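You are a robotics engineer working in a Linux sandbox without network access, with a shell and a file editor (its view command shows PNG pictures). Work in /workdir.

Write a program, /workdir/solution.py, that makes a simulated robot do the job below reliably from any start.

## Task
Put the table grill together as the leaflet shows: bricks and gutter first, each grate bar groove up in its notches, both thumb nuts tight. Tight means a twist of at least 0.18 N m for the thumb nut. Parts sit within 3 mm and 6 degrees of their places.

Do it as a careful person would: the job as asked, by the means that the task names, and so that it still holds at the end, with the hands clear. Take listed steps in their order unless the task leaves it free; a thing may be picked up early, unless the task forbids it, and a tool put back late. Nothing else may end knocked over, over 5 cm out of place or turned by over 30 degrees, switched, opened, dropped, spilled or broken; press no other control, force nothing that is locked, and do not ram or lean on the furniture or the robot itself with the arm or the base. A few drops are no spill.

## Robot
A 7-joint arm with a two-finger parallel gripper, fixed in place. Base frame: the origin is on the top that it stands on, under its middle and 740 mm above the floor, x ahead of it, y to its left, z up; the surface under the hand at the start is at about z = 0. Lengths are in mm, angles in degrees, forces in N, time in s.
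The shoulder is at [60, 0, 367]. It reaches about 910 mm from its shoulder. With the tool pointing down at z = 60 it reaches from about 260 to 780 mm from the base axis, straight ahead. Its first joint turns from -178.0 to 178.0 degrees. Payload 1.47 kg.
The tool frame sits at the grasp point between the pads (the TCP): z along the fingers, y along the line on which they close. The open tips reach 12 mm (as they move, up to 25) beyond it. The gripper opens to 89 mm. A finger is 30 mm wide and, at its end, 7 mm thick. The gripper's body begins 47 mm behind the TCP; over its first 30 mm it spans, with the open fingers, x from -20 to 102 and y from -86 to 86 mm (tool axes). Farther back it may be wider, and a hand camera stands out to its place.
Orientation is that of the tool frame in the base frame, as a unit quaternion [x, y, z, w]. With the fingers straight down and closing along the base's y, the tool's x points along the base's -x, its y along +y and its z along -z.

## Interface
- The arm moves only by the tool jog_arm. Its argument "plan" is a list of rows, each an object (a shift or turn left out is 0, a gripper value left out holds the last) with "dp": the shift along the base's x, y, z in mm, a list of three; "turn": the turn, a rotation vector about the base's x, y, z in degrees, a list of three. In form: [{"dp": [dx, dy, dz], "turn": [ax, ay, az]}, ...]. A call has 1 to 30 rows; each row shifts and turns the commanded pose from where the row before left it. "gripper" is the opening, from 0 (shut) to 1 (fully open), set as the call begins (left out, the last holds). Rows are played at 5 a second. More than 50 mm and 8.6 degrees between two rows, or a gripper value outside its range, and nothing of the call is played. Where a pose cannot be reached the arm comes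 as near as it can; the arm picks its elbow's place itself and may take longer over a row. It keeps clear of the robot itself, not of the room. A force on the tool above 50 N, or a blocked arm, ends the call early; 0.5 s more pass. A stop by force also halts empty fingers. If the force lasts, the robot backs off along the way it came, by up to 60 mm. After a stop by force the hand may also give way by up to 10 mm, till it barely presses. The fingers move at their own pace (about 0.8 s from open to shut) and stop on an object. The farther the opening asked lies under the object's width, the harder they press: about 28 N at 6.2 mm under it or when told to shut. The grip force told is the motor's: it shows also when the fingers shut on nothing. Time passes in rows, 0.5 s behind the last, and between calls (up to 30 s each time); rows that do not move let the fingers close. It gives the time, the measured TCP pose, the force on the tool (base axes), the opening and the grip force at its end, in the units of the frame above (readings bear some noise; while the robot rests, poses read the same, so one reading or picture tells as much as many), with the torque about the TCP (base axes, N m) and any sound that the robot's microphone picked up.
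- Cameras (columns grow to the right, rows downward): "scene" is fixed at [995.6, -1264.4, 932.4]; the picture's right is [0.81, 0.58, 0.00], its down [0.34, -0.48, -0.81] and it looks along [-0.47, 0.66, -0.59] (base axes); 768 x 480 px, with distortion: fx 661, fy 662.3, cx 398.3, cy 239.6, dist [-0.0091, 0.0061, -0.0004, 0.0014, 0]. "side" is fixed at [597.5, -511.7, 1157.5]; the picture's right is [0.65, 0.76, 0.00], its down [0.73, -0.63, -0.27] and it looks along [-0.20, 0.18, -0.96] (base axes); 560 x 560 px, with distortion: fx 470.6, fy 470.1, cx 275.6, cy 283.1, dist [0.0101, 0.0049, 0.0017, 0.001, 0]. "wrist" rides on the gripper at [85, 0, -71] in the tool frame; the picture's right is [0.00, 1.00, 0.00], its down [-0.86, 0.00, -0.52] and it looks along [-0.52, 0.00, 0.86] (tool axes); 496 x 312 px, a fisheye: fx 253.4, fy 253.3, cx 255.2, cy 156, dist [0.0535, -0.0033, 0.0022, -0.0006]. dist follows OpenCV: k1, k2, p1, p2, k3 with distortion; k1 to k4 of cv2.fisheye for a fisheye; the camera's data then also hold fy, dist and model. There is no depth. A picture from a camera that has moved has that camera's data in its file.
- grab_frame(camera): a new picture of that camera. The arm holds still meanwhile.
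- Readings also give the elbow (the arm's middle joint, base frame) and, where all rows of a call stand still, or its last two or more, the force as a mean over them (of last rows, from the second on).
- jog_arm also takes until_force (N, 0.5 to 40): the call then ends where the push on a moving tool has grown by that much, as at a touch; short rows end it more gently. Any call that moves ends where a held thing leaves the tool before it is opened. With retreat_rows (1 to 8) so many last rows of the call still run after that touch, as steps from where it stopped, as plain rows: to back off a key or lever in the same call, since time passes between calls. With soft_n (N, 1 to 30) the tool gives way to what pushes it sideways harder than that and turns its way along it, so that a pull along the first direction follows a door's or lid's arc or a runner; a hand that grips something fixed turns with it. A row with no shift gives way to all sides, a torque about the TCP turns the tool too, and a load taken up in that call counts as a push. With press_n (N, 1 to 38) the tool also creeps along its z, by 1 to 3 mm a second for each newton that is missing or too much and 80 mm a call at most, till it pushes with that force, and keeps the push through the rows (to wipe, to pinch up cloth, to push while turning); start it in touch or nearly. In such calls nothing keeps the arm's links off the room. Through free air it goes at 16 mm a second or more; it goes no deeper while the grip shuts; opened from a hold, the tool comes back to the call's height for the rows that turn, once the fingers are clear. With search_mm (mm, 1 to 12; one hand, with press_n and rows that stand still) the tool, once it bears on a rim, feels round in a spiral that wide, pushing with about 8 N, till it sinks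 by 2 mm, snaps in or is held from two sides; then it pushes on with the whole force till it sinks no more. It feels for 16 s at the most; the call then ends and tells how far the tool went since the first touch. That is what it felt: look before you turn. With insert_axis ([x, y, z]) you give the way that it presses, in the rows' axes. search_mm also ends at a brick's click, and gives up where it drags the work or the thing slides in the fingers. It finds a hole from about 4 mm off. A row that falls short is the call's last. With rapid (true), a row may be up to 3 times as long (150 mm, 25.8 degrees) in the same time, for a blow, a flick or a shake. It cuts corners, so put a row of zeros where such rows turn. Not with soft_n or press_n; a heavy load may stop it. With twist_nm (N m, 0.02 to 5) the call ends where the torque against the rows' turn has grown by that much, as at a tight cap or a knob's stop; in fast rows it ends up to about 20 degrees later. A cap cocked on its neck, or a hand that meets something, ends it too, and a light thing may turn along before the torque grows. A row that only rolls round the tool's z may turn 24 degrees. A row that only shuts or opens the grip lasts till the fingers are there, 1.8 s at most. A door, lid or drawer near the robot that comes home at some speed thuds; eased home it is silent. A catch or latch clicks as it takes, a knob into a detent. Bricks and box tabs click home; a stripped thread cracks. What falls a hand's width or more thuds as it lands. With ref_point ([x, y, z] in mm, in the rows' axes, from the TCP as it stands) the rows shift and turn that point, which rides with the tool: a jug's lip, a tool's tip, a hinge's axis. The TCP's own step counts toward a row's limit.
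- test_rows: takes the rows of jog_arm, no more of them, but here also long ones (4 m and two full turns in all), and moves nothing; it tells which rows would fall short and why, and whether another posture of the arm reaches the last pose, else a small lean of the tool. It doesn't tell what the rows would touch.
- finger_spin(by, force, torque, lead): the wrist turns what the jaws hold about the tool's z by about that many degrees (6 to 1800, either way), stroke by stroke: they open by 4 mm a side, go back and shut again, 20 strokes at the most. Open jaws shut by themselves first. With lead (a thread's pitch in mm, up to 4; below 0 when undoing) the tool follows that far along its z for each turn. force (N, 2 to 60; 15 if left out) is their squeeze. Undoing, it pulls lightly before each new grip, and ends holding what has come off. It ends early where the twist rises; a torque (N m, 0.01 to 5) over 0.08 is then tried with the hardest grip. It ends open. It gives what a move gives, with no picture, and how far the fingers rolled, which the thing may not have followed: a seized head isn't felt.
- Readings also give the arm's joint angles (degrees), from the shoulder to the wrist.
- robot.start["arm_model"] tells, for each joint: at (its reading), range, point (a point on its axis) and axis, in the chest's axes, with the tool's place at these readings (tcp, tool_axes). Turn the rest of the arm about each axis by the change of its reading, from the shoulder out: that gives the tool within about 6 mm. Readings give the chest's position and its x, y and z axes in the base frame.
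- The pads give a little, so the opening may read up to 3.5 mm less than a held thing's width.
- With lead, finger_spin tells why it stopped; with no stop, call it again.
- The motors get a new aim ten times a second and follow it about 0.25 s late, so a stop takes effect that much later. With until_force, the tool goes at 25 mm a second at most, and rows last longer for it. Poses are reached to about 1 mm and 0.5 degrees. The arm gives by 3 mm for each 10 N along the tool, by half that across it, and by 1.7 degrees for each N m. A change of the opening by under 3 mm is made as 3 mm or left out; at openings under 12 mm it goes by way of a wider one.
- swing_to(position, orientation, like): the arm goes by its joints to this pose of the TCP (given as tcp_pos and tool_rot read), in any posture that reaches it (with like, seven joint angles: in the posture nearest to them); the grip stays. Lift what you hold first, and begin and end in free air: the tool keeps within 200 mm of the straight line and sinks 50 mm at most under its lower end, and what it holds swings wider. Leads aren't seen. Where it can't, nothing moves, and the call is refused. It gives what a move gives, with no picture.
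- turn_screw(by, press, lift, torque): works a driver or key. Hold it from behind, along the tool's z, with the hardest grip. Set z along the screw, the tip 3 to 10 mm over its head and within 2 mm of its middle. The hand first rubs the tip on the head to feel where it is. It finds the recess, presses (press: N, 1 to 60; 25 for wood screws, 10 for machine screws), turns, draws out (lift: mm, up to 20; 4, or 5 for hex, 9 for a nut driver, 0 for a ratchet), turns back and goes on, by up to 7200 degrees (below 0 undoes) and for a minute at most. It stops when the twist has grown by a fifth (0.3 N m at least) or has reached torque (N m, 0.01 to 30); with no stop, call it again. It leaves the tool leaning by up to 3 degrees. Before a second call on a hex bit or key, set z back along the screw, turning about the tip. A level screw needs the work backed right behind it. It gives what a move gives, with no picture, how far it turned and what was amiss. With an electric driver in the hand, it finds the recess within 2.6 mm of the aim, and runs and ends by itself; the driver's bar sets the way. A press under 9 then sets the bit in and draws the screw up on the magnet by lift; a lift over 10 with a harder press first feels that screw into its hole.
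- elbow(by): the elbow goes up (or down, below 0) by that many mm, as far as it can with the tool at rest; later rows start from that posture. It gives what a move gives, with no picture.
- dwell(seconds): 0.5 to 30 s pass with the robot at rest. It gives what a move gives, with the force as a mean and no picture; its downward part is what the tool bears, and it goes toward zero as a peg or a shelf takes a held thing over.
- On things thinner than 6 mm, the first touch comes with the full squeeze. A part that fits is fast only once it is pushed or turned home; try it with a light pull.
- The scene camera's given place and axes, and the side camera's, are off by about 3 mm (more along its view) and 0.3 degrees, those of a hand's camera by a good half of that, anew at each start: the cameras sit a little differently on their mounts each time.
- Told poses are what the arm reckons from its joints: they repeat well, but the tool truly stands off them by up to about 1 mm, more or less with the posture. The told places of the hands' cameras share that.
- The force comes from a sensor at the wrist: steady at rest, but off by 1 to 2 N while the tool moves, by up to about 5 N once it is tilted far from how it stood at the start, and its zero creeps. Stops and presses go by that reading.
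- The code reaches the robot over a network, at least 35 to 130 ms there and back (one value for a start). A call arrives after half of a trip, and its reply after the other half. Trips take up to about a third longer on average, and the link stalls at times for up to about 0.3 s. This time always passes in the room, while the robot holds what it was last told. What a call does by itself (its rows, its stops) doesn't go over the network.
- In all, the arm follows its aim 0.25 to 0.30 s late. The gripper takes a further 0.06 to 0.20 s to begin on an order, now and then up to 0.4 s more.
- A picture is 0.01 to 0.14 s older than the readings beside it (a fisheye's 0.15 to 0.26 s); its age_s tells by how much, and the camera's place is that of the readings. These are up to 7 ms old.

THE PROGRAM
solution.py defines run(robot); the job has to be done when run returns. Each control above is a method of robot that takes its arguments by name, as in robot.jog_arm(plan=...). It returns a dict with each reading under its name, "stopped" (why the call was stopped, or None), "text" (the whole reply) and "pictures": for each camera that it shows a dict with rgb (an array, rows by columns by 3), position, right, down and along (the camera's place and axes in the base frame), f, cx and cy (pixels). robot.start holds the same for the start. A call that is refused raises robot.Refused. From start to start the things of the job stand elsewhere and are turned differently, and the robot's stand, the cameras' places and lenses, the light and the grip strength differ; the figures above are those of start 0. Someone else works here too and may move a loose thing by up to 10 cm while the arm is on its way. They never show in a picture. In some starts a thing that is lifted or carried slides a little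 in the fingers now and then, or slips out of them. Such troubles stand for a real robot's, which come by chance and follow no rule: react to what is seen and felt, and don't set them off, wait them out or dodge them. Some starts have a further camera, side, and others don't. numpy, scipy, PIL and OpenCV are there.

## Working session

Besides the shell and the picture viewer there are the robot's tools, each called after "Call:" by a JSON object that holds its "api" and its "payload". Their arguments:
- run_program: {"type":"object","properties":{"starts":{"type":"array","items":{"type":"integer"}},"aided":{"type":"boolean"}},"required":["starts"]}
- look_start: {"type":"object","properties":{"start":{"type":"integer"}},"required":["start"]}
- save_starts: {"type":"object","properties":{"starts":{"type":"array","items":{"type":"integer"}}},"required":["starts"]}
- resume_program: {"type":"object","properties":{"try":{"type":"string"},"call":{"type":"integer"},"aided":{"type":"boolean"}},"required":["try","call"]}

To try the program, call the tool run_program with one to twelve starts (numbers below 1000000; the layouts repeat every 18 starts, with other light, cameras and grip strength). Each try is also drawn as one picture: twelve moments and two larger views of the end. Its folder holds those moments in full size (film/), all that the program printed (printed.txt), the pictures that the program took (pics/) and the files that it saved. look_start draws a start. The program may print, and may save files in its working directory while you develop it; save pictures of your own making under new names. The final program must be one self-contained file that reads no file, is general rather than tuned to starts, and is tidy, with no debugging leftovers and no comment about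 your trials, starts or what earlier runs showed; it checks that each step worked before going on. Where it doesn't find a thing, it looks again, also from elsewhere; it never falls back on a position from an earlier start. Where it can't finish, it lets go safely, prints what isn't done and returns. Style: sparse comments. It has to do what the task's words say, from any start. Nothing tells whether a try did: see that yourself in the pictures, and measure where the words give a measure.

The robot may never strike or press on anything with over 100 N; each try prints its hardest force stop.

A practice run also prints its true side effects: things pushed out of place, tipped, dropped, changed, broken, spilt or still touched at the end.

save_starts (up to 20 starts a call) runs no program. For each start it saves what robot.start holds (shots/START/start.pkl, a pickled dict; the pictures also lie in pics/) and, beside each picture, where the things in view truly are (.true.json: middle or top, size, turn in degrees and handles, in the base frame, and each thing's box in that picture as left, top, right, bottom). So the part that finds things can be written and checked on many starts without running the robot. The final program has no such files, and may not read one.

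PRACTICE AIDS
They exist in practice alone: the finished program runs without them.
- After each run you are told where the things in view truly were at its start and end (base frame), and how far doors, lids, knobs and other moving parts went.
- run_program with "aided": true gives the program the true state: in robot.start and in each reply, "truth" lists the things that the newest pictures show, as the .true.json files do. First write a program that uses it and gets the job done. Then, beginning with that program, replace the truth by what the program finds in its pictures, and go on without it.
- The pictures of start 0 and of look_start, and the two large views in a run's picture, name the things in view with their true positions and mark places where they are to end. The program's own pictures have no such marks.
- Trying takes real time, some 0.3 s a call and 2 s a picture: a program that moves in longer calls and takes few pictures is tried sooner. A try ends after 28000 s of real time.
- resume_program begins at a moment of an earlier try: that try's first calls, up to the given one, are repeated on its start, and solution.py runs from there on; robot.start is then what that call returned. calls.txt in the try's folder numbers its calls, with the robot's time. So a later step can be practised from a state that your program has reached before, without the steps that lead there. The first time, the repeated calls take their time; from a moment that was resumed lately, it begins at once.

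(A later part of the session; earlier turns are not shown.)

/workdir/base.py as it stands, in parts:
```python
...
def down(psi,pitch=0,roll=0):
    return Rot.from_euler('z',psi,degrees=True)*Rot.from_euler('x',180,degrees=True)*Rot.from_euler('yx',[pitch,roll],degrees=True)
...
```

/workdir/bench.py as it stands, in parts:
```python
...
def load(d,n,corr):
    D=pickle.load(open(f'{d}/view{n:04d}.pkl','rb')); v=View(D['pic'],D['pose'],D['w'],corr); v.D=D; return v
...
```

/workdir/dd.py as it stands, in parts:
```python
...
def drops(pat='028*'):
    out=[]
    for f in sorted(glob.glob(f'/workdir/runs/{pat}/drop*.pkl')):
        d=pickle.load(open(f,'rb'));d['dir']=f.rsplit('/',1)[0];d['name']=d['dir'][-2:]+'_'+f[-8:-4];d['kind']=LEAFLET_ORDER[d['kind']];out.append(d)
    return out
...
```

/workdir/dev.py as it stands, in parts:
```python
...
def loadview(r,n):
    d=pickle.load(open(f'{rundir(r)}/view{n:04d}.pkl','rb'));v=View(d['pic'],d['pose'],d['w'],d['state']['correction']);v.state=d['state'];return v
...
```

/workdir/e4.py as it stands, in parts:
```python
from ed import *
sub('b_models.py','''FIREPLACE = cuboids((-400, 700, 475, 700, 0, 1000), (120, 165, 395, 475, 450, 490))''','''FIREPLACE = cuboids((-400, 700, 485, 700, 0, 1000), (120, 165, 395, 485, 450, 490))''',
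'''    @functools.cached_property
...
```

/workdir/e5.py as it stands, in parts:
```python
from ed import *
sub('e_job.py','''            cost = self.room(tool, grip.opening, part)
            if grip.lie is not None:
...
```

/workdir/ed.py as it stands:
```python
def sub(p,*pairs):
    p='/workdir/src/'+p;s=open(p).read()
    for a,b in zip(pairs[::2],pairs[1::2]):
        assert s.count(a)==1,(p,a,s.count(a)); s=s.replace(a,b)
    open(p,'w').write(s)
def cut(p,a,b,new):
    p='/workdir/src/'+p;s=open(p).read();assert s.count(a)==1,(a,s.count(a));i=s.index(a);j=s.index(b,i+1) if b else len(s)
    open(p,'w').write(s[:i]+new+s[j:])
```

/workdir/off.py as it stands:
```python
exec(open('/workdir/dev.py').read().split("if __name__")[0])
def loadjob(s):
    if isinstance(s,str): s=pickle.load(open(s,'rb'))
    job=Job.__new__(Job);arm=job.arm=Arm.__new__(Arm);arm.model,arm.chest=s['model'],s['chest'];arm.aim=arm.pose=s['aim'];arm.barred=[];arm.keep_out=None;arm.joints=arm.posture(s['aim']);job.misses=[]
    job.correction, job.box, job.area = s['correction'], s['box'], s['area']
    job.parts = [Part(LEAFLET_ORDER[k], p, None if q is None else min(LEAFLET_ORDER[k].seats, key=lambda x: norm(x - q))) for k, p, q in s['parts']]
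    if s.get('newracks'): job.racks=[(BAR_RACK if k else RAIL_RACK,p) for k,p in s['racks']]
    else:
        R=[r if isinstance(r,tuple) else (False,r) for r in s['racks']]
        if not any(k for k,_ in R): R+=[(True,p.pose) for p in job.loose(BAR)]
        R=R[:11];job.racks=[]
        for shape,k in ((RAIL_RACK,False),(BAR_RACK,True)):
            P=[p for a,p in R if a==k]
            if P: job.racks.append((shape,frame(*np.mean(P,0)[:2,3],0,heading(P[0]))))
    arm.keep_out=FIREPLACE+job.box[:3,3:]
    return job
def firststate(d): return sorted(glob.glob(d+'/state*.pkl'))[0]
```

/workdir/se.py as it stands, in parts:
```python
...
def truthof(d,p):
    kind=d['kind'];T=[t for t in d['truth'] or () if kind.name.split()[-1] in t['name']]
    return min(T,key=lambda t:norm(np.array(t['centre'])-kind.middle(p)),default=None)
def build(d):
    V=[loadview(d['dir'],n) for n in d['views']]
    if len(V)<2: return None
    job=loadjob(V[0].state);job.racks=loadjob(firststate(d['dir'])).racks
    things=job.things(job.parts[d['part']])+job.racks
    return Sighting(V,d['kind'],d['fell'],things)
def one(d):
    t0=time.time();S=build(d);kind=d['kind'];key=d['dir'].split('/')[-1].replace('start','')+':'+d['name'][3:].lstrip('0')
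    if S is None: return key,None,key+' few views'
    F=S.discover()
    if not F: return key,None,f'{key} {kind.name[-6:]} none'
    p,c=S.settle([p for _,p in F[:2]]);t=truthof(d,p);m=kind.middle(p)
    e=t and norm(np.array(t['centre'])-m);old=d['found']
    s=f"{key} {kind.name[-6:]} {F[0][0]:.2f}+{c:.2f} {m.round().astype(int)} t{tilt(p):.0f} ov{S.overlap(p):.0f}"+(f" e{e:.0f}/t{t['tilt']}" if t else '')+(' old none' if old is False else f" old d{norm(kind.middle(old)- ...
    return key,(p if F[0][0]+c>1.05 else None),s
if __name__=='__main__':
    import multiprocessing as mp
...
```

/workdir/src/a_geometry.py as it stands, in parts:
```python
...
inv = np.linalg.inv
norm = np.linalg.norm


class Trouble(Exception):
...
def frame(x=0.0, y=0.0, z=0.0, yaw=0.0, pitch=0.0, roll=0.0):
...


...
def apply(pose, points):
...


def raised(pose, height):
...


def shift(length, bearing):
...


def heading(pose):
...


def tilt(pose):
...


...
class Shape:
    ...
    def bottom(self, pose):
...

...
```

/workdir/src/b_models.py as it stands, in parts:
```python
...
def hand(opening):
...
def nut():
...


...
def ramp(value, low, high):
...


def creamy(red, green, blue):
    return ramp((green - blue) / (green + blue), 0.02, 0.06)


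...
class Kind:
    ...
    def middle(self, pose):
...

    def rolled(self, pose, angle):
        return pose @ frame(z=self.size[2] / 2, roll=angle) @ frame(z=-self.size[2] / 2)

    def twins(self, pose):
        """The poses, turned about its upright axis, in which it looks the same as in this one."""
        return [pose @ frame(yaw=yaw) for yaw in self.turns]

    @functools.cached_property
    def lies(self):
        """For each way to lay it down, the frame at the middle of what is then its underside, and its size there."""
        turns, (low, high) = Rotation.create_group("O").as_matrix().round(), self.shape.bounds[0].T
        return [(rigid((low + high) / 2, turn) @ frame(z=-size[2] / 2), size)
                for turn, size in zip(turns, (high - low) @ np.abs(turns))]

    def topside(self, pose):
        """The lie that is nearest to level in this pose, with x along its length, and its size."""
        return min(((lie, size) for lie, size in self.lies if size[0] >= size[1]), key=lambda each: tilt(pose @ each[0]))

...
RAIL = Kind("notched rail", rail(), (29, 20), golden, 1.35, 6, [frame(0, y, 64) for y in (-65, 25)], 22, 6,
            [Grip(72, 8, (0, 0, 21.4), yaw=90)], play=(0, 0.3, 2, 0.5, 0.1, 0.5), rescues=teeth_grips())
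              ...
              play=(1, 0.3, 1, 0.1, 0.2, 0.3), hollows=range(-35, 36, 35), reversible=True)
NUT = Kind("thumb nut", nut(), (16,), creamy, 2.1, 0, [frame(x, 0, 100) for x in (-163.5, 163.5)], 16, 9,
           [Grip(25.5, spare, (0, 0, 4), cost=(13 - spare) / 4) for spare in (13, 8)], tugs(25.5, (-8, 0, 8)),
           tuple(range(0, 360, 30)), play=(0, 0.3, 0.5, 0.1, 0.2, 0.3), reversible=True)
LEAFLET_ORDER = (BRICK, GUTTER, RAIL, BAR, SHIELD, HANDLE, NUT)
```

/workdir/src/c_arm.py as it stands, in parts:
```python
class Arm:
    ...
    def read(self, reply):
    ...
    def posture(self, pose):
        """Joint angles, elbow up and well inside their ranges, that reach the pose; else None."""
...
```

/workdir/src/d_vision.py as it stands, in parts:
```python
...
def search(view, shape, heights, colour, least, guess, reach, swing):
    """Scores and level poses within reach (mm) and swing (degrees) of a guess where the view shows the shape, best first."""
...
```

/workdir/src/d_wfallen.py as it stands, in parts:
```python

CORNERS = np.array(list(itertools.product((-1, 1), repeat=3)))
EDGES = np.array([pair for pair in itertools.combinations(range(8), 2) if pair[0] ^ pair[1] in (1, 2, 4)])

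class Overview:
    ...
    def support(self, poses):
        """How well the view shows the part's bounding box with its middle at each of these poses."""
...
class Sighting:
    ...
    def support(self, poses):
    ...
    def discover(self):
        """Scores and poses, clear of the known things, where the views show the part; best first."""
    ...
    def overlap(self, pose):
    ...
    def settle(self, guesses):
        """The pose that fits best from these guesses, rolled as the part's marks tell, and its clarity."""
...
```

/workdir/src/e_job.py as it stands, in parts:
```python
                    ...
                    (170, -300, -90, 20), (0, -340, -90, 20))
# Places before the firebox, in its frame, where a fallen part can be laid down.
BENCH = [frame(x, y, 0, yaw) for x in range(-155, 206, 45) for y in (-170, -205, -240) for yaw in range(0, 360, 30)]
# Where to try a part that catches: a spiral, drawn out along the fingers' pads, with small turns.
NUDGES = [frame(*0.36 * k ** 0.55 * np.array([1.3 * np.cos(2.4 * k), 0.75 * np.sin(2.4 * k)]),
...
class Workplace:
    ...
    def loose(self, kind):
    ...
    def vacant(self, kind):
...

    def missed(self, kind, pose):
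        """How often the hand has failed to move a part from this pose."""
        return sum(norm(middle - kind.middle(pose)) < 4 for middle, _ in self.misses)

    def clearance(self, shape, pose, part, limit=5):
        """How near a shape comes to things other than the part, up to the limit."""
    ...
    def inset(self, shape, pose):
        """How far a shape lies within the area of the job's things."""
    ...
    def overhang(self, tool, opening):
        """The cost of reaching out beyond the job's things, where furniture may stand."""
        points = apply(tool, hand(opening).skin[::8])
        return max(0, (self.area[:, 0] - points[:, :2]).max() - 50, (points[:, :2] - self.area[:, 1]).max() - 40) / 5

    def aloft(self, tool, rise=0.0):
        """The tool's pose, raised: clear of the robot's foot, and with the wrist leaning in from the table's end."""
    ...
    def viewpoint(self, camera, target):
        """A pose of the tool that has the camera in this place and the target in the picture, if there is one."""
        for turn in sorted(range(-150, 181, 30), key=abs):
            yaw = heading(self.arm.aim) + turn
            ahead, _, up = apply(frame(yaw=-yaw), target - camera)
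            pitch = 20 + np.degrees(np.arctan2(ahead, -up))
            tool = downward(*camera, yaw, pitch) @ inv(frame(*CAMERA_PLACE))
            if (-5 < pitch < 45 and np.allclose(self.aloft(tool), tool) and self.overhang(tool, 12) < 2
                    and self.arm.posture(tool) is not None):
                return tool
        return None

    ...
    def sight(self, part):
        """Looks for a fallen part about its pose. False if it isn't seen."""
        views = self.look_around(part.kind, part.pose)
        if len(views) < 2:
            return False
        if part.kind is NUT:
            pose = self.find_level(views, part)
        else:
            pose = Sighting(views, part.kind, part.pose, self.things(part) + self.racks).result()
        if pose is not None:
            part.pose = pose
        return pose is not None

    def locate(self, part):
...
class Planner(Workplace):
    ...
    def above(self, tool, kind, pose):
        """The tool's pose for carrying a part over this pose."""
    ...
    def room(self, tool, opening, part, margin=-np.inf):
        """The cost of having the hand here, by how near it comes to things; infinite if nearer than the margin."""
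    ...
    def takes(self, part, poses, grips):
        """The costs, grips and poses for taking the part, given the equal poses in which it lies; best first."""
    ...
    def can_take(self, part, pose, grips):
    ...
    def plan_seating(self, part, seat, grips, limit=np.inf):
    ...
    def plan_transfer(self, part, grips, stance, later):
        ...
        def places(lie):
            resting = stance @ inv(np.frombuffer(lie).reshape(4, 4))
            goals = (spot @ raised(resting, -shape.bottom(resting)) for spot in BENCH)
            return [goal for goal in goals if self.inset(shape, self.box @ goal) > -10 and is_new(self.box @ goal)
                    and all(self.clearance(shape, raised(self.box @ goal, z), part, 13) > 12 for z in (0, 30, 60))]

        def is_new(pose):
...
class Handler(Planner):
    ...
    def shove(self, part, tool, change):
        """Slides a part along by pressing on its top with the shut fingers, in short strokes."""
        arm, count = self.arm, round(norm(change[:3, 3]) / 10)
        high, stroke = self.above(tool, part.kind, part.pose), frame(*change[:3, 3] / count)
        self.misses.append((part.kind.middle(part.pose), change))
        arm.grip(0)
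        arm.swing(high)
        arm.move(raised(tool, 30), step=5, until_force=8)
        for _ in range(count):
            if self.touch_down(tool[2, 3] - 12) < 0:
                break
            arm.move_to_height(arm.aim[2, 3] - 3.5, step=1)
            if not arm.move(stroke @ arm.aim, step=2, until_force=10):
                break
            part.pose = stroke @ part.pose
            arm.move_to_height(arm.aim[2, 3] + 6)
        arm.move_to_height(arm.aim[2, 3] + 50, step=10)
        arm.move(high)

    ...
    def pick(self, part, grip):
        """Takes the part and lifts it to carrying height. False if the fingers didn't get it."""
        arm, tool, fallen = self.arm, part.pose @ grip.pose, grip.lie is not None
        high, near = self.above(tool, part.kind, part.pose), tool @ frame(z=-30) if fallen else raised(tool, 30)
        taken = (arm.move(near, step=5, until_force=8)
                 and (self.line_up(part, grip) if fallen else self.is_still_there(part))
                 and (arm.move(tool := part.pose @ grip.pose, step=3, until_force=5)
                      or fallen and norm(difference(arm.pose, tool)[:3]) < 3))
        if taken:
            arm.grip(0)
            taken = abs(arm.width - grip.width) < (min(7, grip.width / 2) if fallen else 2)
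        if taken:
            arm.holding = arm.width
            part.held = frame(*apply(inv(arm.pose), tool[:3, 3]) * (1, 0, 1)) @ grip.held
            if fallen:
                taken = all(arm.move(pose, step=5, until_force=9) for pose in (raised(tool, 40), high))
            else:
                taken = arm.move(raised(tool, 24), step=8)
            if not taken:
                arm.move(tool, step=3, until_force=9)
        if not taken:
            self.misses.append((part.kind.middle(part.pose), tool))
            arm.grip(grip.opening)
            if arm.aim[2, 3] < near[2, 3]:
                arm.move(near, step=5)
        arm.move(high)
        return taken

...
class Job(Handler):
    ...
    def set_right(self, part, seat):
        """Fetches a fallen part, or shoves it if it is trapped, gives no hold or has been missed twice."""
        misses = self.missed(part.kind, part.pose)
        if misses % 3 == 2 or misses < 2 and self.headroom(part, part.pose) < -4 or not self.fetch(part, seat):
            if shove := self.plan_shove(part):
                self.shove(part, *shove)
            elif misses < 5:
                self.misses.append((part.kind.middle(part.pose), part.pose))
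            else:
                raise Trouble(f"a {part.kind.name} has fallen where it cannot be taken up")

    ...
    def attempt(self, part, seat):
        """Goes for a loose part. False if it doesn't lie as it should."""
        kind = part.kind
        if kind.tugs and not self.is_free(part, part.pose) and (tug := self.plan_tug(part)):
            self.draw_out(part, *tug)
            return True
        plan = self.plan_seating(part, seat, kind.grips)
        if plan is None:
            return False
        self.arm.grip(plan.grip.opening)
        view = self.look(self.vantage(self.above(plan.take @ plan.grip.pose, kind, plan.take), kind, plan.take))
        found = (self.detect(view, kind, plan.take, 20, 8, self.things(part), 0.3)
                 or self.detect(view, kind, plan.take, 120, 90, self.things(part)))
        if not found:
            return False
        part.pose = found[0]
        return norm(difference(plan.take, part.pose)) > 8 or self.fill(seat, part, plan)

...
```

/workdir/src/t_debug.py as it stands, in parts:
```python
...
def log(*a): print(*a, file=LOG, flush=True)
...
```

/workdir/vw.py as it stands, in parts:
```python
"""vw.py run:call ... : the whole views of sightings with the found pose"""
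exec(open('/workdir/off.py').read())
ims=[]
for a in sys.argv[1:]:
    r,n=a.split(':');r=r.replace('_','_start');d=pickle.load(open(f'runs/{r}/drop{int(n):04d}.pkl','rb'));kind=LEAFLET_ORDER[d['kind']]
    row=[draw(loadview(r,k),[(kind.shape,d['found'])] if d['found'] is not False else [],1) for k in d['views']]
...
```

```bash
cd /workdir && python - <<'E'
from ed import *
sub('b_models.py','''def creamy(red, green, blue):
    return ramp((green - blue) / (green + blue), 0.02, 0.06)
''','''def yellowish(red, green, blue):
    return ramp((green - blue) / (green + blue), 0.02, 0.06)


def creamy(red, green, blue):
    return yellowish(red, green, blue) * ramp(red, 70, 140)
''','nut(), (16,), creamy','nut(), (16,), yellowish')
E
cat > sc.py <<'E'
"""sc.py PATS [kinds]: candidates of stored sightings -> sc.pkl"""
exec(open('/workdir/se.py').read().split("def one(d)")[0])
def one(d):
    S=build(d);kind=d['kind'];key=d['dir'].split('/')[-1].replace('start','')+':'+d['name'][3:].lstrip('0')
    if S is None or kind is NUT: return None
    job=loadjob(S.views[0].state);C=[]
    F=S.discover();G=[]
    for s,p in F:
        if all(norm(kind.middle(p)-kind.middle(q))>15 or abs(p[:3,0]@q[:3,0])<0.95 for _,q in G): G.append((s,p))
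    seats=[(None,job.box@s) for s in job.vacant(kind) if norm(kind.middle(job.box@s)[:2]-S.spot)<50]
    for s,p in G[:4]+seats[:2]:
        q,c=S.settle([p]);t=truthof(d,q)
        T=[t for t in d['truth'] or () if kind.name.split()[-1] in t['name']]
        C.append(dict(score=s,clarity=c,support=S.support((q@S.middle)[None])[0],overlap=S.overlap(q),pose=q,err=t and norm(np.array(t['centre'])-kind.middle(q))))
    return dict(key=key,kind=kind.name,C=C,old=d['found'],spot=S.spot,nv=len(S.views))
if __name__=='__main__':
    import multiprocessing as mp
    D=[];seen=set()
    for pat in sys.argv[1].split(','):
        for d in drops(pat+'*'):
            if len(sys.argv)>2 and not any(k in d['kind'].name for k in sys.argv[2].split(',')): continue
            k=(d['dir'],d['kind'].name,tuple((d['fell'][:3,3]/25).round()))
            if k not in seen: seen.add(k);D.append(d)
    print(len(D),flush=True)
    R=[r for r in mp.Pool(2).map(one,D,1) if r];pickle.dump(R,open('/workdir/sc.pkl','wb'))
E
ls runs | cut -c1-3 | uniq | tr '\n' ' '; for r in 029 030 031 033 034 035 036 038; do echo $r $(ls runs/$r*/drop*.pkl 2>/dev/null| wc -l); done; nohup python sc.py 030,033,034,038 > sc.log 2>&1 &
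sleep 20; cat /workdir/sc.log
```

```text
002 003 004 005 006 007 008 009 010 011 012 013 014 015 016 017 018 019 020 021 022 023 024 025 026 027 028 029 030 031 032 033 034 035 036 037 038 029 14
030 33
031 0
033 14
034 113
035 0
036 0
038 121
199
```

```bash
cd /workdir && python dr.py 038 x; grep -h "^SIGHT notched\|^SHOVE\|^TRANSFER" runs/038_start48/log.txt | tail -22 | cut -c1-150 | head -12;  grep -h "^SIGHT notched\|^SHOVE\|^TRANSFER" runs/038_start49/log.txt | tail -32 | cut -c1-150 | head -12
```

```text
038_start48
  XX  <F0.39> 237:rail S(331,-176,3,t91) S <slip> S D S D S D S D S D S D S D S D S D S D S D S D S D S <slip> END <run_path>.Trouble: a fallen notched rail could not be set right
038_start49
  XX  <F0.60> 264:rail S(373,-168,6,t92) S D S D S D S(403,-222,4,t90)? D S D S(406,-208,4,t88)? D S S S S S S END n_path>.Trouble: a notched rail has fallen where it cannot be taken up
038_start50
  ok  <F0.61> 220:gutter S(489,-165,30,t57)? S 244:gutter S D S
038_start51
  XX  <F0.93> 169:firebrick REF REF S(191,-190,38,t76)? s S(218,-207,30,t80)? S(301,-100,27,t49)? t s s S(324,99,38,t74)? S(417,99,39,t73)? t s S(386,109,32,t62)? s S(451,90,43,t68)? S(375,113,30,t80)? t S(382,106,36,t85)? s S(284,94,39,t77)? s*3 S(555,-40,39,
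  ok  <F0.84> 529:rail S(313,-322,79,t11)? S(330,-329,72,t140)? D S(335,-355,74,t125)? s s S(319,-318,80,t169)? S(315,-301,83,t168)? D S(320,-296,87,t125)? D S D S D S(324,-302,92,t135)? D s S(310,-319,79,t148)? S
  XX  797:rail S(298,-146,20,t4) S 821:rail S 835:rail S 849:rail S 863:rail S 877:rail S 891:rail S 905:rail S 919:rail S 933:rail S 947:rail S 961:rail S 975:rail S 989:rail S 1003:rail S END <run_path>.Trouble: a notched rail could not be put in place
038_start52

038_start53

failed, ok [4, 23]
SHOVE notched rail [ 483.77 -436.34   29.89] [ 0. 15.]
SIGHT notched rail True [364, 367, 370] [ 483.4 -423.2    2.7] h 103 tilt 93 y_z 1.00 true ([484.0, -424.0, 3.0], 103.0, 90)
SHOVE notched rail [ 483.5  -423.16   30.04] [-12.99   7.5 ]
SIGHT notched rail True [388, 391, 394] [ 473.5 -417.2    2.5] h 104 tilt 93 y_z 1.00 true ([474.0, -418.0, 3.0], 104.0, 90)
SHOVE notched rail [ 473.65 -417.18   29.83] [ -7.5  -12.99]
SIGHT notched rail True [412, 415, 418] [ 469.  -430.3    2.6] h 105 tilt 92 y_z 1.00 true ([469.0, -431.0, 3.0], 105.0, 90)
SHOVE notched rail [ 469.1  -430.29   29.94] [25.98 15.  ]
SIGHT notched rail True [440, 443, 446] [ 492.7 -423.3    2.4] h 101 tilt 93 y_z 1.00 true ([493.0, -424.0, 3.0], 102.0, 90)
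SHOVE notched rail [ 492.81 -423.28   29.79] [-25.98  15.  ]
SIGHT notched rail True [468, 471, 474] [ 471.3 -411.2    2.6] h 102 tilt 93 y_z 1.00 true ([471.0, -411.0, 3.0], 102.0, 90)
SHOVE notched rail [ 471.43 -411.15   30.  ] [-15.   -25.98]
SIGHT notched rail True [496, 499, 502] [ 464.5 -433.7    3.1] h -78 tilt 92 y_z -1.00 true ([465.0, -434.0, 3.0], 102.0, 90)
TRANSFER True [ 455.  -478.6   10.9] h 59 tilt 0 y_z 0.00
TRANSFER True [ 424.2 -297.9   11. ] h -151 tilt 0 y_z -0.00
SIGHT notched rail True [268, 271, 274] [ 372.9 -167.5    6.3] h 144 tilt 92 y_z -1.00 true ([373.0, -168.0, 6.0], 144.0, 91)
SIGHT notched rail True [278, 281, 284] [ 372.8 -167.8    6.3] h -36 tilt 89 y_z 1.00 true ([373.0, -168.0, 6.0], 144.0, 91)
SHOVE notched rail [ 372.89 -167.83   33.69] [-15.   0.]
SIGHT notched rail True [302, 305, 308] [ 357.7 -166.9    6.4] h 144 tilt 90 y_z -1.00 true ([358.0, -167.0, 6.0], 144.0, 91)
SHOVE notched rail [ 445.53 -229.92   31.2 ] [-15.   -25.98]
SIGHT notched rail True [330, 333, 336] [ 347.1 -190.2    3. ] h 144 tilt 91 y_z -1.00 true ([348.0, -190.0, 3.0], 144.0, 90)
SHOVE notched rail [ 435.01 -252.98   30.4 ] [ 64.95 -37.5 ]
SIGHT notched rail True [378, 381, 384] [ 402.8 -221.7    3.6] h 145 tilt 90 y_z -1.00 true ([413.0, -229.0, 3.0], 144.0, 90)
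SHOVE notched rail [ 446.74 -253.02   30.96] [15.  0.]
SIGHT notched rail True [402, 405, 408] [ 428.6 -231.7    3. ] h 145 tilt 92 y_z -1.00 true ([429.0, -232.0, 3.0], 145.0, 90)
```

```bash
cd /workdir && cat > t.py <<'E'
exec(open('/workdir/off.py').read())
for a in sys.argv[1:]:
    r,n=a.split(':');r=r.replace('_','_start');d=pickle.load(open(f'runs/{r}/drop{int(n):04d}.pkl','rb'));kind=LEAFLET_ORDER[d['kind']]
    job=loadjob(loadview(r,d['views'][0]).state);job.racks=loadjob(firststate('runs/'+r)).racks;part=job.parts[d['part']];part.pose=d['found']
    print(a,apply(inv(job.box),kind.middle(part.pose)).round(),'teeth toward',np.degrees(np.arctan2(part.pose[1,2],part.pose[0,2])).round(),'area',job.area.round().tolist())
    for c,g,take in job.takes(part,kind.twins(part.pose),kind.rescues):
        tool=take@g.pose
        if tilt(tool)>113: print(' rescue',kind.rescues.index(g),'%.1f'%c,'lean %.0f'%(180-tilt(tool)),'bottom %.1f'%hand(g.opening).bottom(tool),'clear %.1f'%job.clearance(hand(g.opening),tool,part),'over %.1f'%job.overhang(tool,g.opening),job.arm.posture(tool) is not None,job.arm.posture(job.above(tool,kind,take)) is not None)
    rolled=[g for g in kind.fetching_grips if tilt(g.lie)>=1]
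    T=[(c,g,t) for c,g,t in job.takes(part,[part.pose],rolled) if c<30]
    print(' rolled',len(T),[round(c,1) for c,_,_ in T[:4]])
    for lie in {g.lie.tobytes():g.lie for _,g,_ in T}.values():
        resting=inv(lie);goals=[job.box@spot@raised(resting,-kind.shape.bottom(resting)) for spot in BENCH]
        A=[g for g in goals if job.inset(kind.shape,g)>-10];B=[g for g in A if all(job.clearance(kind.shape,raised(g,z),part,13)>12 for z in (0,30,60))]
        C=[g for g in B if job.can_take(part,g,kind.rescues)]
        print('  places',len(A),len(B),len(C),[(g[:2,3].round().tolist(),round(np.degrees(np.arctan2(g[1,2],g[0,2])))) for g in B][:8])
E
ls runs/038_start48/drop*.pkl | sed 's/.*drop//' | tr '\n' ' '; python t.py 038_48:257 038_48:370 038_49:284 038_49:408
```

```text
0047.pkl 0093.pkl 0122.pkl 0168.pkl 0247.pkl 0257.pkl 0282.pkl 0322.pkl 0346.pkl 0370.pkl 0394.pkl 0418.pkl 0446.pkl 0474.pkl 0502.pkl 0530.pkl 0558.pkl 0586.pkl 0614.pkl 0642.pkl 038_48:257 [ 169. -118.    3.] teeth toward 73.0 area [[122.0, 531.0], [-789.0, 43.0]]
 rescue 2 inf lean 67 bottom 0.5 clear -39.8 over 0.0 False True
 rescue 3 inf lean 60 bottom 2.2 clear -37.6 over 0.0 False True
 rescue 4 inf lean 52 bottom 2.4 clear -19.3 over 0.0 False True
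 rescue 5 inf lean 67 bottom 0.5 clear -39.8 over 0.0 False True
 rescue 6 inf lean 60 bottom 2.2 clear -37.6 over 0.0 False True
 rescue 7 inf lean 52 bottom 2.4 clear -19.3 over 0.0 False True
 rolled 18 [np.float64(6.0), np.float64(6.7), np.float64(7.6), np.float64(8.1)]
  places 156 16 3 [([428.0, -488.0], 11), ([457.0, -482.0], -169), ([463.0, -481.0], 11), ([491.0, -476.0], -169), ([420.0, -443.0], 11), ([448.0, -438.0], -169), ([454.0, -437.0], 11), ([482.0, -439.0], 161)]
  places 156 16 3 [([457.0, -482.0], -169), ([428.0, -488.0], 11), ([491.0, -476.0], -169), ([463.0, -481.0], 11), ([448.0, -438.0], -169), ([420.0, -443.0], 11), ([483.0, -431.0], -169), ([455.0, -429.0], -19)]
038_48:370 [-102. -222.    3.] teeth toward 13.0 area [[122.0, 531.0], [-789.0, 43.0]]
 rolled 0 []
038_49:284 [ 154. -116.    6.] teeth toward -126.0 area [[154.0, 527.0], [-739.0, 135.0]]
 rescue 2 inf lean 64 bottom 4.4 clear -21.3 over 0.0 True True
 rescue 3 inf lean 57 bottom 4.7 clear -28.2 over 0.0 True True
 rescue 4 inf lean 49 bottom 5.0 clear -23.4 over 0.0 True True
 rescue 5 inf lean 64 bottom 4.4 clear -21.3 over 0.0 True True
 rescue 6 inf lean 57 bottom 4.7 clear -28.2 over 0.0 True True
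 rescue 7 inf lean 49 bottom 5.0 clear -23.4 over 0.0 True True
 rolled 9 [np.float64(7.8), np.float64(7.9), np.float64(9.2), np.float64(11.0)]
  places 100 8 1 [([437.0, -388.0], 179), ([408.0, -388.0], -1), ([472.0, -389.0], 179), ([443.0, -388.0], -1), ([507.0, -390.0], 179), ([478.0, -389.0], -1), ([438.0, -343.0], 179), ([409.0, -343.0], -1)]
  places 100 8 1 [([408.0, -388.0], -1), ([437.0, -388.0], 179), ([443.0, -388.0], -1), ([472.0, -389.0], 179), ([478.0, -389.0], -1), ([507.0, -390.0], 179), ([409.0, -343.0], -1), ([438.0, -343.0], 179)]
038_49:408 [  91. -173.    3.] teeth toward -125.0 area [[154.0, 527.0], [-739.0, 135.0]]
 rescue 2 inf lean 67 bottom 0.4 clear -36.7 over 0.0 True True
 rescue 3 inf lean 60 bottom 1.9 clear -28.1 over 0.0 True True
 rescue 4 inf lean 52 bottom 2.2 clear -23.9 over 0.0 True True
 rescue 5 inf lean 67 bottom 0.4 clear -36.7 over 0.0 True True
 rescue 6 inf lean 60 bottom 1.9 clear -28.1 over 0.0 True True
 rescue 7 inf lean 52 bottom 2.2 clear -23.9 over 0.0 True True
 rolled 24 [np.float64(1.5), np.float64(2.5), np.float64(3.8), np.float64(6.9)]
  places 100 8 1 [([437.0, -388.0], 179), ([408.0, -388.0], -1), ([472.0, -389.0], 179), ([443.0, -388.0], -1), ([507.0, -390.0], 179), ([478.0, -389.0], -1), ([438.0, -343.0], 179), ([409.0, -343.0], -1)]
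  places 100 8 1 [([408.0, -388.0], -1), ([437.0, -388.0], 179), ([443.0, -388.0], -1), ([472.0, -389.0], 179), ([478.0, -389.0], -1), ([507.0, -390.0], 179), ([409.0, -343.0], -1), ([438.0, -343.0], 179)]
```

View /workdir/start0/pics/000_scene.png

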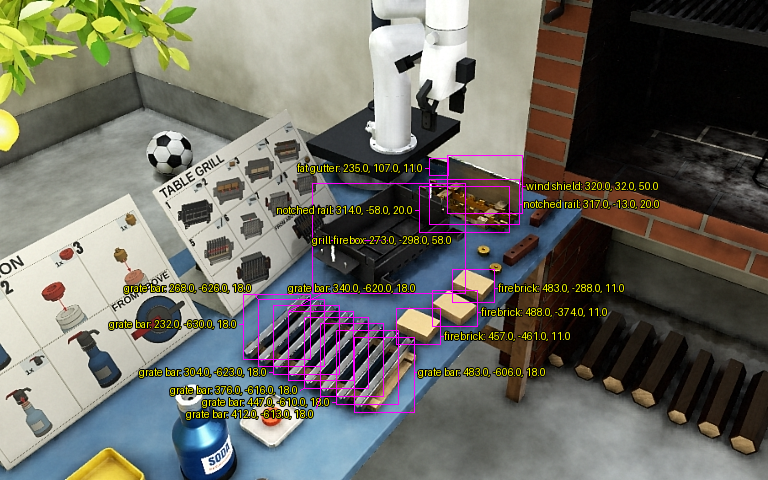

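View /workdir/start0/pics/000_side.png

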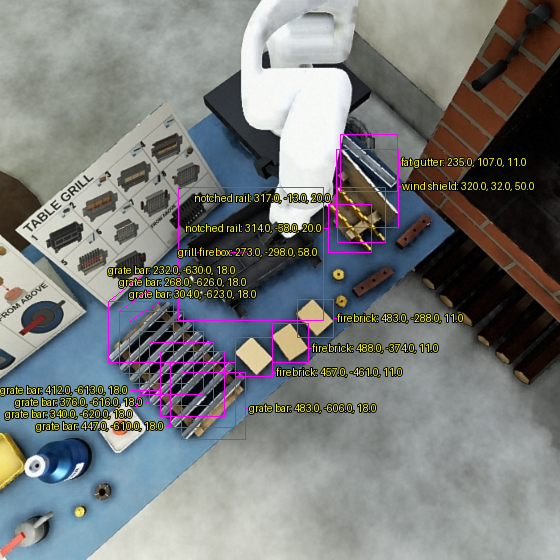

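```bash
cd /workdir && grep -h REFUSED runs/03[0-8]*/log.txt | cut -c1-210 | awk '{$2="";print}' | sort | uniq -c | sort -rn | head -12; cat > t2.py <<'E'
import glob,re,numpy as np
P=[]
for f in glob.glob('runs/03[0-8]*/log.txt'):
    for l in open(f):
        if 'swing_to' in l and l.startswith('    #'):
            P.append(eval(re.search(r'p=(\[.*?\])',l).group(1))+[int(x) for x in re.search(r'J=\[(.*?)\]',l).group(1).split()])
P=np.array(P);r=np.hypot(P[:,0],P[:,1]);print(len(P));print(P[np.argsort(r)[:14]].round().astype(int),np.sort(r)[:14].round())
E
python t2.py
```

```text
      2 REFUSED  swing_to [319. -82. 195.] [ -31. -35. -1. 177. 54. 35. -108.] it found no way there; nothing moved
      2 REFUSED  swing_to [ 171. -206. 259.] [-61. -47. 0. 166. -0. 61. 55.] it found no way there; nothing moved
      1 REFUSED  swing_to [ 429. -355. 188.] [-33. 14. -2. 134. -97. 36. 137.] it found no way there; nothing moved
      1 REFUSED  swing_to [ 415. -122. 190.] [-21. -10. 4. 157. -38. 22. 78.] it found no way there; nothing movedTraceback (most recent call last):
  File "/workdir/t2.py", line 6, in <module>
    P.append(eval(re.search(r'p=(\[.*?\])',l).group(1))+[int(x) for x in re.search(r'J=\[(.*?)\]',l).group(1).split()])
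                                                                         ^^^^^^^^^^^^^^^^^^^^^^^^^^^^^^^^^
AttributeError: 'NoneType' object has no attribute 'group'
```

```bash
cd /workdir && sed -i "s/if 'swing_to' in l and/if 'swing_to' in l and 'J=' in l and/" t2.py && python t2.py; cat sc.log
```

```text
1356
[[ 189 -225  250  -60  -39    0  164    0   55   48]
 [ 304   -6  198   -6  -25    0  163    9   52  -10]
 [ 195 -234  190  -71  -11    0  153   18   57  -82]
 [ 305  -12  209  -22  -19    1  158   25   62 -120]
 [ 305  -14  195   -2  -34   -1  171   -1   43  -90]
 [ 305  -23  194   -5  -34    0  171    0   43   83]
 [ 207 -225  264  -56  -38    0  161   -1   57   73]
 [ 305   29  204   -7  -34   -1  170   27   49 -113]
 [ 305   32  194   -2  -15    2  155   11   59  164]
 [ 306   29  204   -7  -33   -1  170   27   48 -114]
 [ 306   29  204   -7  -34   -1  170   27   48 -114]
 [ 306   30  204   -7  -33   -1  170   27   48 -113]
 [ 307   29  204   -7  -33   -1  170   27   48 -114]
 [ 307   29  204   -7  -33   -1  170   27   48 -113]] [294. 305. 305. 305. 305. 306. 306. 307. 307. 307. 308. 308. 308. 308.]
199
```

```bash
cd /workdir && python - <<'E'
from ed import *
sub('e_job.py','''            if (-5 < pitch < 45 and np.allclose(self.aloft(tool), tool) and self.overhang(tool, 12) < 2
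                    and self.arm.posture(tool) is not None):''','''            if (-5 < pitch < 45 and norm(tool[:2, 3]) > 290 and np.allclose(self.aloft(tool), tool)
                    and self.overhang(tool, 12) < 2 and self.arm.posture(tool) is not None):''',
'''        points = apply(tool, hand(opening).skin[::8])
        return max(0, (self.area[:, 0] - points[:, :2]).max() - 50, (points[:, :2] - self.area[:, 1]).max() - 40) / 5''',
'''        points = apply(tool, hand(opening).skin[::8])[:, :2]
        return max(0, (self.area[:, 0] - 50 - points).max(), (points - self.area[:, 1] - (150, 40)).max()) / 5''',
'''            part.pose = pose
        return pose is not None
''','''            part.pose = part.kind.grounded(pose)
        return pose is not None
''',
'''        plan = self.plan_seating(part, seat, kind.grips)
        if plan is None:
            return False
''','''        plan = self.plan_seating(part, seat, kind.grips)
        if plan is None:
            return self.miss(part, part.pose)
''',
'''        if not found:
            return False
        part.pose = found[0]''','''        if not found:
            return self.miss(part, part.pose)
        part.pose = found[0]''',
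'''    def missed(self, kind, pose):''','''    def miss(self, part, means):
        """Notes that the part has not been moved by this pose of the tool or this shift."""
        self.misses.append((part.kind.middle(part.pose), means))
        return False

    def missed(self, kind, pose):''',
'''        self.misses.append((part.kind.middle(part.pose), change))
''','''        self.miss(part, change)
''',
'''            self.misses.append((part.kind.middle(part.pose), tool))
''','''            self.miss(part, tool)
''',
'''                self.misses.append((part.kind.middle(part.pose), part.pose))
''','''                self.miss(part, part.pose)
''')
sub('b_models.py','''    @functools.cached_property
    def fetching_grips(self):''','''    def grounded(self, pose):
        """The pose, laid flat if it all but lies on the table."""
        lie, size = self.topside(pose)
        side = pose @ lie
        if apply(side, CORNERS * size * (0.5, 0.5, 0))[:, 2].max() < 2.5:
            return frame(*side[:2, 3], 0, heading(side)) @ inv(lie)
        return pose

    @functools.cached_property
    def fetching_grips(self):''')
sub('d_wfallen.py','''CORNERS = np.array(list(itertools.product((-1, 1), repeat=3)))
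''','')
sub('a_geometry.py','''norm = np.linalg.norm
''','''norm = np.linalg.norm
CORNERS = np.array(list(itertools.product((-1, 1), repeat=3)))
''')
E
sed -i "s/part.pose=d\['found'\]/part.pose=kind.grounded(d['found'])/" fp.py t.py; python fp.py 038_48:257 038_48:370 038_48:446 038_49:284 038_49:336 038_49:408
```

```text
038_48:257  rail [ 169. -118.    3.] t90 head 0 T cost 8.1 room 0.0 lean 0 -> t90 6s
038_48:370  rail [-102. -222.    3.] t90 head 5 T cost 8.1 room 0.0 lean 0 -> t90 60s
038_48:446  rail [-104. -231.    3.] t90 head 5 T cost 8.1 room 0.0 lean 0 -> t90 59s
038_49:284  rail [ 154. -116.    6.] t89 head -1 SHOVE at [ 154. -116.   34.] by [-0. 15. -0.] 12s
038_49:336  rail [131. -91.   3.] t90 head -2 SHOVE at [  70. -180.   30.] by [-36. -66.   0.] 6s
038_49:408  rail [  91. -173.    3.] t90 head -2 SHOVE at [  91. -173.   30.] by [13.  8. -0.] 7s
```

```bash
cd /workdir && cat > t.py <<'E'
exec(open('/workdir/off.py').read())
for a in sys.argv[1:]:
    r,n=a.split(':');r=r.replace('_','_start');d=pickle.load(open(f'runs/{r}/drop{int(n):04d}.pkl','rb'));kind=LEAFLET_ORDER[d['kind']]
    job=loadjob(loadview(r,d['views'][0]).state);job.racks=loadjob(firststate('runs/'+r)).racks;part=job.parts[d['part']];part.pose=kind.grounded(d['found'])
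    print(a,apply(inv(job.box),kind.middle(part.pose)).round(),'teeth toward',np.degrees(np.arctan2(part.pose[1,2],part.pose[0,2])).round(),job.box[:2,3].round(),heading(job.box).round())
    seat=job.vacant(kind)[0];print('seat',seat[:3,3])
    for g in kind.rescues[2:5]:
      for take in kind.twins(part.pose):
        tool=take@g.pose
        if tilt(tool)>100: print(' rescue',kind.rescues.index(g),'lean %.0f'%(180-tilt(tool)),'bottom %.2f %.2f'%(hand(g.opening).bottom(tool),hand(g.width).bottom(tool)),'room %.1f'%job.room(tool,g.opening,part),job.arm.posture(tool) is not None,job.arm.posture(job.above(tool,kind,take)) is not None)
      for goal in kind.twins(seat):
        tool=job.box@goal@inv(g.held);print('    give room %.1f'%job.room(tool,g.release,part),job.arm.posture(tool) is not None,job.arm.posture(job.above(tool,kind,job.box@goal)) is not None)
    rolled=[g for g in kind.fetching_grips if tilt(g.lie)>=1]
    T=[(c,g,t) for c,g,t in job.takes(part,[part.pose],rolled) if c<30]
    print(' rolled',len(T),[round(float(c),1) for c,_,_ in T[:4]])
    for lie in list({g.lie.tobytes():g.lie for _,g,_ in T}.values())[:1]:
        resting=inv(lie);goals=[job.box@spot@raised(resting,-kind.shape.bottom(resting)) for spot in BENCH]
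        A=[g for g in goals if job.inset(kind.shape,g)>-10];B=[g for g in A if all(job.clearance(kind.shape,raised(g,z),part,13)>12 for z in (0,30,60))]
        C=[g for g in B if job.can_take(part,g,kind.rescues)]
        print('  places',len(A),len(B),len(C),[(g[:2,3].round().tolist(),round(np.degrees(np.arctan2(g[1,2],g[0,2])))) for g in C][:8])
E
python t.py 038_48:370 038_49:408
```

```text
038_48:370 [-102. -222.    3.] teeth toward 13.0 [ 246. -364.] 101.0
seat [  0. -65.  64.]
 rescue 2 lean 65 bottom 2.05 1.00 room 0.9 False False
    give room 0.0 True True
    give room 0.3 True True
 rescue 3 lean 58 bottom 2.32 1.00 room 0.0 False False
    give room 46.2 True True
    give room 2.8 True True
 rescue 4 lean 50 bottom 2.60 1.00 room 0.0 False False
    give room 91.0 True True
    give room 13.9 True True
 rolled 90 [0.0, 0.0, 1.0, 1.0]
  places 156 16 3 [([411.0, -399.0], 11), ([403.0, -355.0], 11), ([395.0, -311.0], 11)]
038_49:408 [  91. -173.    3.] teeth toward -125.0 [ 254. -319.] 89.0
seat [  0. -65.  64.]
 rescue 2 lean 65 bottom 2.05 1.00 room 176.9 True True
    give room 0.0 True True
    give room 0.3 True True
 rescue 3 lean 58 bottom 2.32 1.00 room 153.3 True True
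    give room 46.2 True True
    give room 2.8 True True
 rescue 4 lean 50 bottom 2.60 1.00 room 121.1 True True
    give room 91.0 True True
    give room 13.9 True True
 rolled 23 [2.3, 2.5, 3.8, 4.9]
  places 100 8 1 [([409.0, -343.0], -1)]
```

```bash
cd /workdir && python - <<'E'
from ed import *
sub('e_job.py','''# Places before the firebox, in its frame, where a fallen part can be laid down.
BENCH = [frame(x, y, 0, yaw) for x in range(-155, 206, 45) for y in (-170, -205, -240) for yaw in range(0, 360, 30)]
''','''# Places in the firebox's frame where a fallen part can be laid down: before it, and for a rail across its rim.
BENCH = [frame(x, y, 0, yaw) for x in range(-155, 206, 45) for y in (-170, -205, -240) for yaw in range(0, 360, 30)]
RIM = [frame(side * 44, 31, 100, yaw - side * 31) for side in (-1, 1) for yaw in (0, 180)]
''','''for spot in BENCH)''','''for spot in (RIM if kind is RAIL else BENCH))''',
'''part, 13) > 12 for z in (0, 30, 60))]''','''part, 13) > 12 for z in (13, 35, 60))]''')
E
python fp.py 038_48:257 038_48:370 038_48:446 038_49:284 038_49:336 038_49:408; cat > t.py <<'E'
exec(open('/workdir/off.py').read())
for r in sorted(glob.glob('runs/025*')+glob.glob('runs/038*')):
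    job=loadjob(firststate(r));part=job.loose(RAIL)[0];out=''
    for spot in RIM:
        resting=frame(roll=90)@frame(z=-14.5);part.pose=job.box@spot@raised(resting,3)
        for seat in RAIL.seats:
            p=job.plan_seating(part,seat,RAIL.rescues,25);out+=str(RAIL.rescues.index(p.grip)) if p else '-'
        out+=' '
    print(r[-2:],job.box[:2,3].round(),out)
E
python t.py
```

```text
038_48:257  rail [ 169. -118.    3.] t90 head 0 T cost 8.1 room 0.0 lean 0 -> t90 3s
038_48:370  rail [-102. -222.    3.] t90 head 5 T cost 0.0 room 0.0 lean 0 -> t90 4s
038_48:446  rail [-104. -231.    3.] t90 head 5 T cost 0.0 room 0.0 lean 0 -> t90 3s
038_49:284  rail [ 154. -116.    6.] t89 head -1 SHOVE at [ 154. -116.   34.] by [-0. 15. -0.] 6s
038_49:336  rail [131. -91.   3.] t90 head -2 SHOVE at [  70. -180.   30.] by [-36. -66.   0.] 6s
038_49:408  rail [  91. -173.    3.] t90 head -2 SHOVE at [  91. -173.   30.] by [13.  8. -0.] 3s
30 [ 247. -366.] 27 24 24 64 
31 [ 254. -320.] 57 67 57 -7 
32 [ 259. -293.] 24 57 24 -- 
33 [ 235. -344.] 27 -4 57 -4 
34 [ 237. -306.] 27 67 24 -- 
35 [ 254. -310.] 27 54 27 47 
36 [ 253. -296.] 57 24 -- -- 
37 [ 267. -323.] 24 27 24 47 
38 [ 235. -309.] 57 -4 27 -- 
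39 [ 223. -356.] 54 -4 54 -4 
40 [ 294. -297.] 27 34 54 -7 
41 [ 290. -311.] 27 64 -- 74 
48 [ 246. -364.] 57 24 54 34 
49 [ 254. -319.] 24 34 27 -7 
50 [ 258. -290.] 57 54 54 -- 
51 [ 234. -345.] 27 -4 24 -7 
52 [ 238. -306.] 54 -7 24 -- 
53 [ 255. -310.] 54 24 27 -7 
```

```bash
cd /workdir && python - <<'E'
from ed import *
sub('e_job.py','''            return [goal for goal in goals if self.inset(shape, self.box @ goal) > -10 and is_new(self.box @ goal)
''','''            return [goal for goal in goals if (kind is RAIL or self.inset(shape, self.box @ goal) > -10)
                    and is_new(self.box @ goal)
''')
E
python fp.py 038_49:284 038_49:336 038_49:408; cat sc.log; ls -la sc.pkl
```

```text
038_49:284  rail [ 154. -116.    6.] t89 head -1 T cost 8.1 room 2.9 lean 1 -> t90 3s
038_49:336  rail [131. -91.   3.] t90 head -2 SHOVE at [  70. -180.   30.] by [-36. -66.   0.] 6s
038_49:408  rail [  91. -173.    3.] t90 head -2 T cost 9.1 room 0.0 lean 20 -> t90 2s
199ls: cannot access 'sc.pkl': No such file or directory
```

```bash
cd /workdir && for i in $(seq 57); do [ -f sc.pkl ] && break; sleep 10; done; ls sc.pkl
```

```text
ls: cannot access 'sc.pkl': No such file or directory
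```

```bash
cd /workdir && for i in $(seq 57); do [ -f sc.pkl ] && break; sleep 10; done; ls sc.pkl; cat sc.log; ps aux | grep sc.py | head -4 | cut -c1-100
```

```text
sc.pkl
199
agent    11937  0.0  0.0   4320  2668 ?        S    15:15   0:00 grep sc.py
```

```bash
cd /workdir && cat > t.py <<'E'
import pickle,numpy as np,sys
R=pickle.load(open('sc.pkl','rb'));print(len(R))
for name in ('firebrick','fat gutter','notched rail','grate bar','wind shield'):
    good=[];bad=[];nt=0
    for r in R:
        if r['kind']!=name: continue
        ok=[c for c in r['C'] if c['err'] is not None and c['err']<6]
        tot=lambda c:(c['score'] if c['score'] is not None else c['support'])+c['clarity']
        if ok: good.append(max(ok,key=tot))
        else: nt+=1
        b=[c for c in r['C'] if c['err'] is None or c['err']>25]
        if b: bad.append(max(b,key=tot))
    q=lambda L,k:np.percentile([c[k] if c[k] is not None else c['support'] for c in L],[0,10,50,90,100]).round(2) if L else None
    print(name,'true',len(good),'no true cand',nt)
    for lab,L in(('true',good),('ghost',bad)):
        print('  ',lab,'score',q(L,'score'),'clar',q(L,'clarity'),'supp',q(L,'support'),'sum',np.percentile([tot(c) for c in L],[0,10,50,90,100]).round(2) if L else None)
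E
python t.py
```

```text
199
firebrick true 63 no true cand 21
   true score [0.7  1.01 1.3  1.46 1.48] clar [0.72 0.81 0.89 0.96 0.98] supp [0.65 1.   1.28 1.45 1.48] sum [1.56 1.82 2.19 2.4  2.44]
   ghost score [-0.09  0.05  0.9   1.07  1.45] clar [0.13 0.27 0.43 0.56 0.92] supp [-0.09  0.05  0.7   0.92  1.44] sum [0.46 0.58 1.27 1.52 2.36]
fat gutter true 17 no true cand 2
   true score [0.7  0.75 0.98 1.09 1.11] clar [0.68 0.83 0.89 0.93 0.95] supp [0.6  0.73 0.93 1.06 1.11] sum [1.51 1.54 1.86 2.02 2.06]
   ghost score [0.37 0.41 0.5  0.61 0.69] clar [0.04 0.08 0.39 0.78 0.83] supp [0.27 0.31 0.44 0.59 0.65] sum [0.49 0.49 0.95 1.38 1.45]
notched rail true 24 no true cand 9
   true score [0.63 0.71 0.89 1.04 1.1 ] clar [0.66 0.69 0.75 0.83 0.87] supp [0.58 0.66 0.87 1.02 1.08] sum [1.35 1.43 1.64 1.83 1.96]
   ghost score [0.05 0.43 0.63 0.77 0.84] clar [0.27 0.33 0.53 0.68 0.71] supp [0.05 0.26 0.51 0.65 0.72] sum [0.33 0.74 1.18 1.33 1.4 ]
grate bar true 17 no true cand 6
   true score [0.32 0.55 0.72 1.07 1.09] clar [0.61 0.68 0.86 0.9  0.91] supp [0.16 0.44 0.65 0.99 1.04] sum [1.05 1.31 1.59 1.8  1.92]
   ghost score [0.27 0.38 0.49 0.56 0.63] clar [0.   0.2  0.5  0.75 0.76] supp [0.06 0.23 0.35 0.46 0.61] sum [0.27 0.71 0.96 1.23 1.32]
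wind shield true 2 no true cand 5
   true score [1.14 1.14 1.16 1.18 1.18] clar [0.81 0.81 0.84 0.87 0.88] supp [1.02 1.03 1.04 1.06 1.07] sum [1.99 1.99 2.01 2.02 2.02]
   ghost score [0.51 0.53 0.59 0.65 0.66] clar [0.64 0.66 0.73 0.81 0.83] supp [0.3  0.32 0.38 0.45 0.46] sum [1.3  1.31 1.32 1.34 1.34]
```

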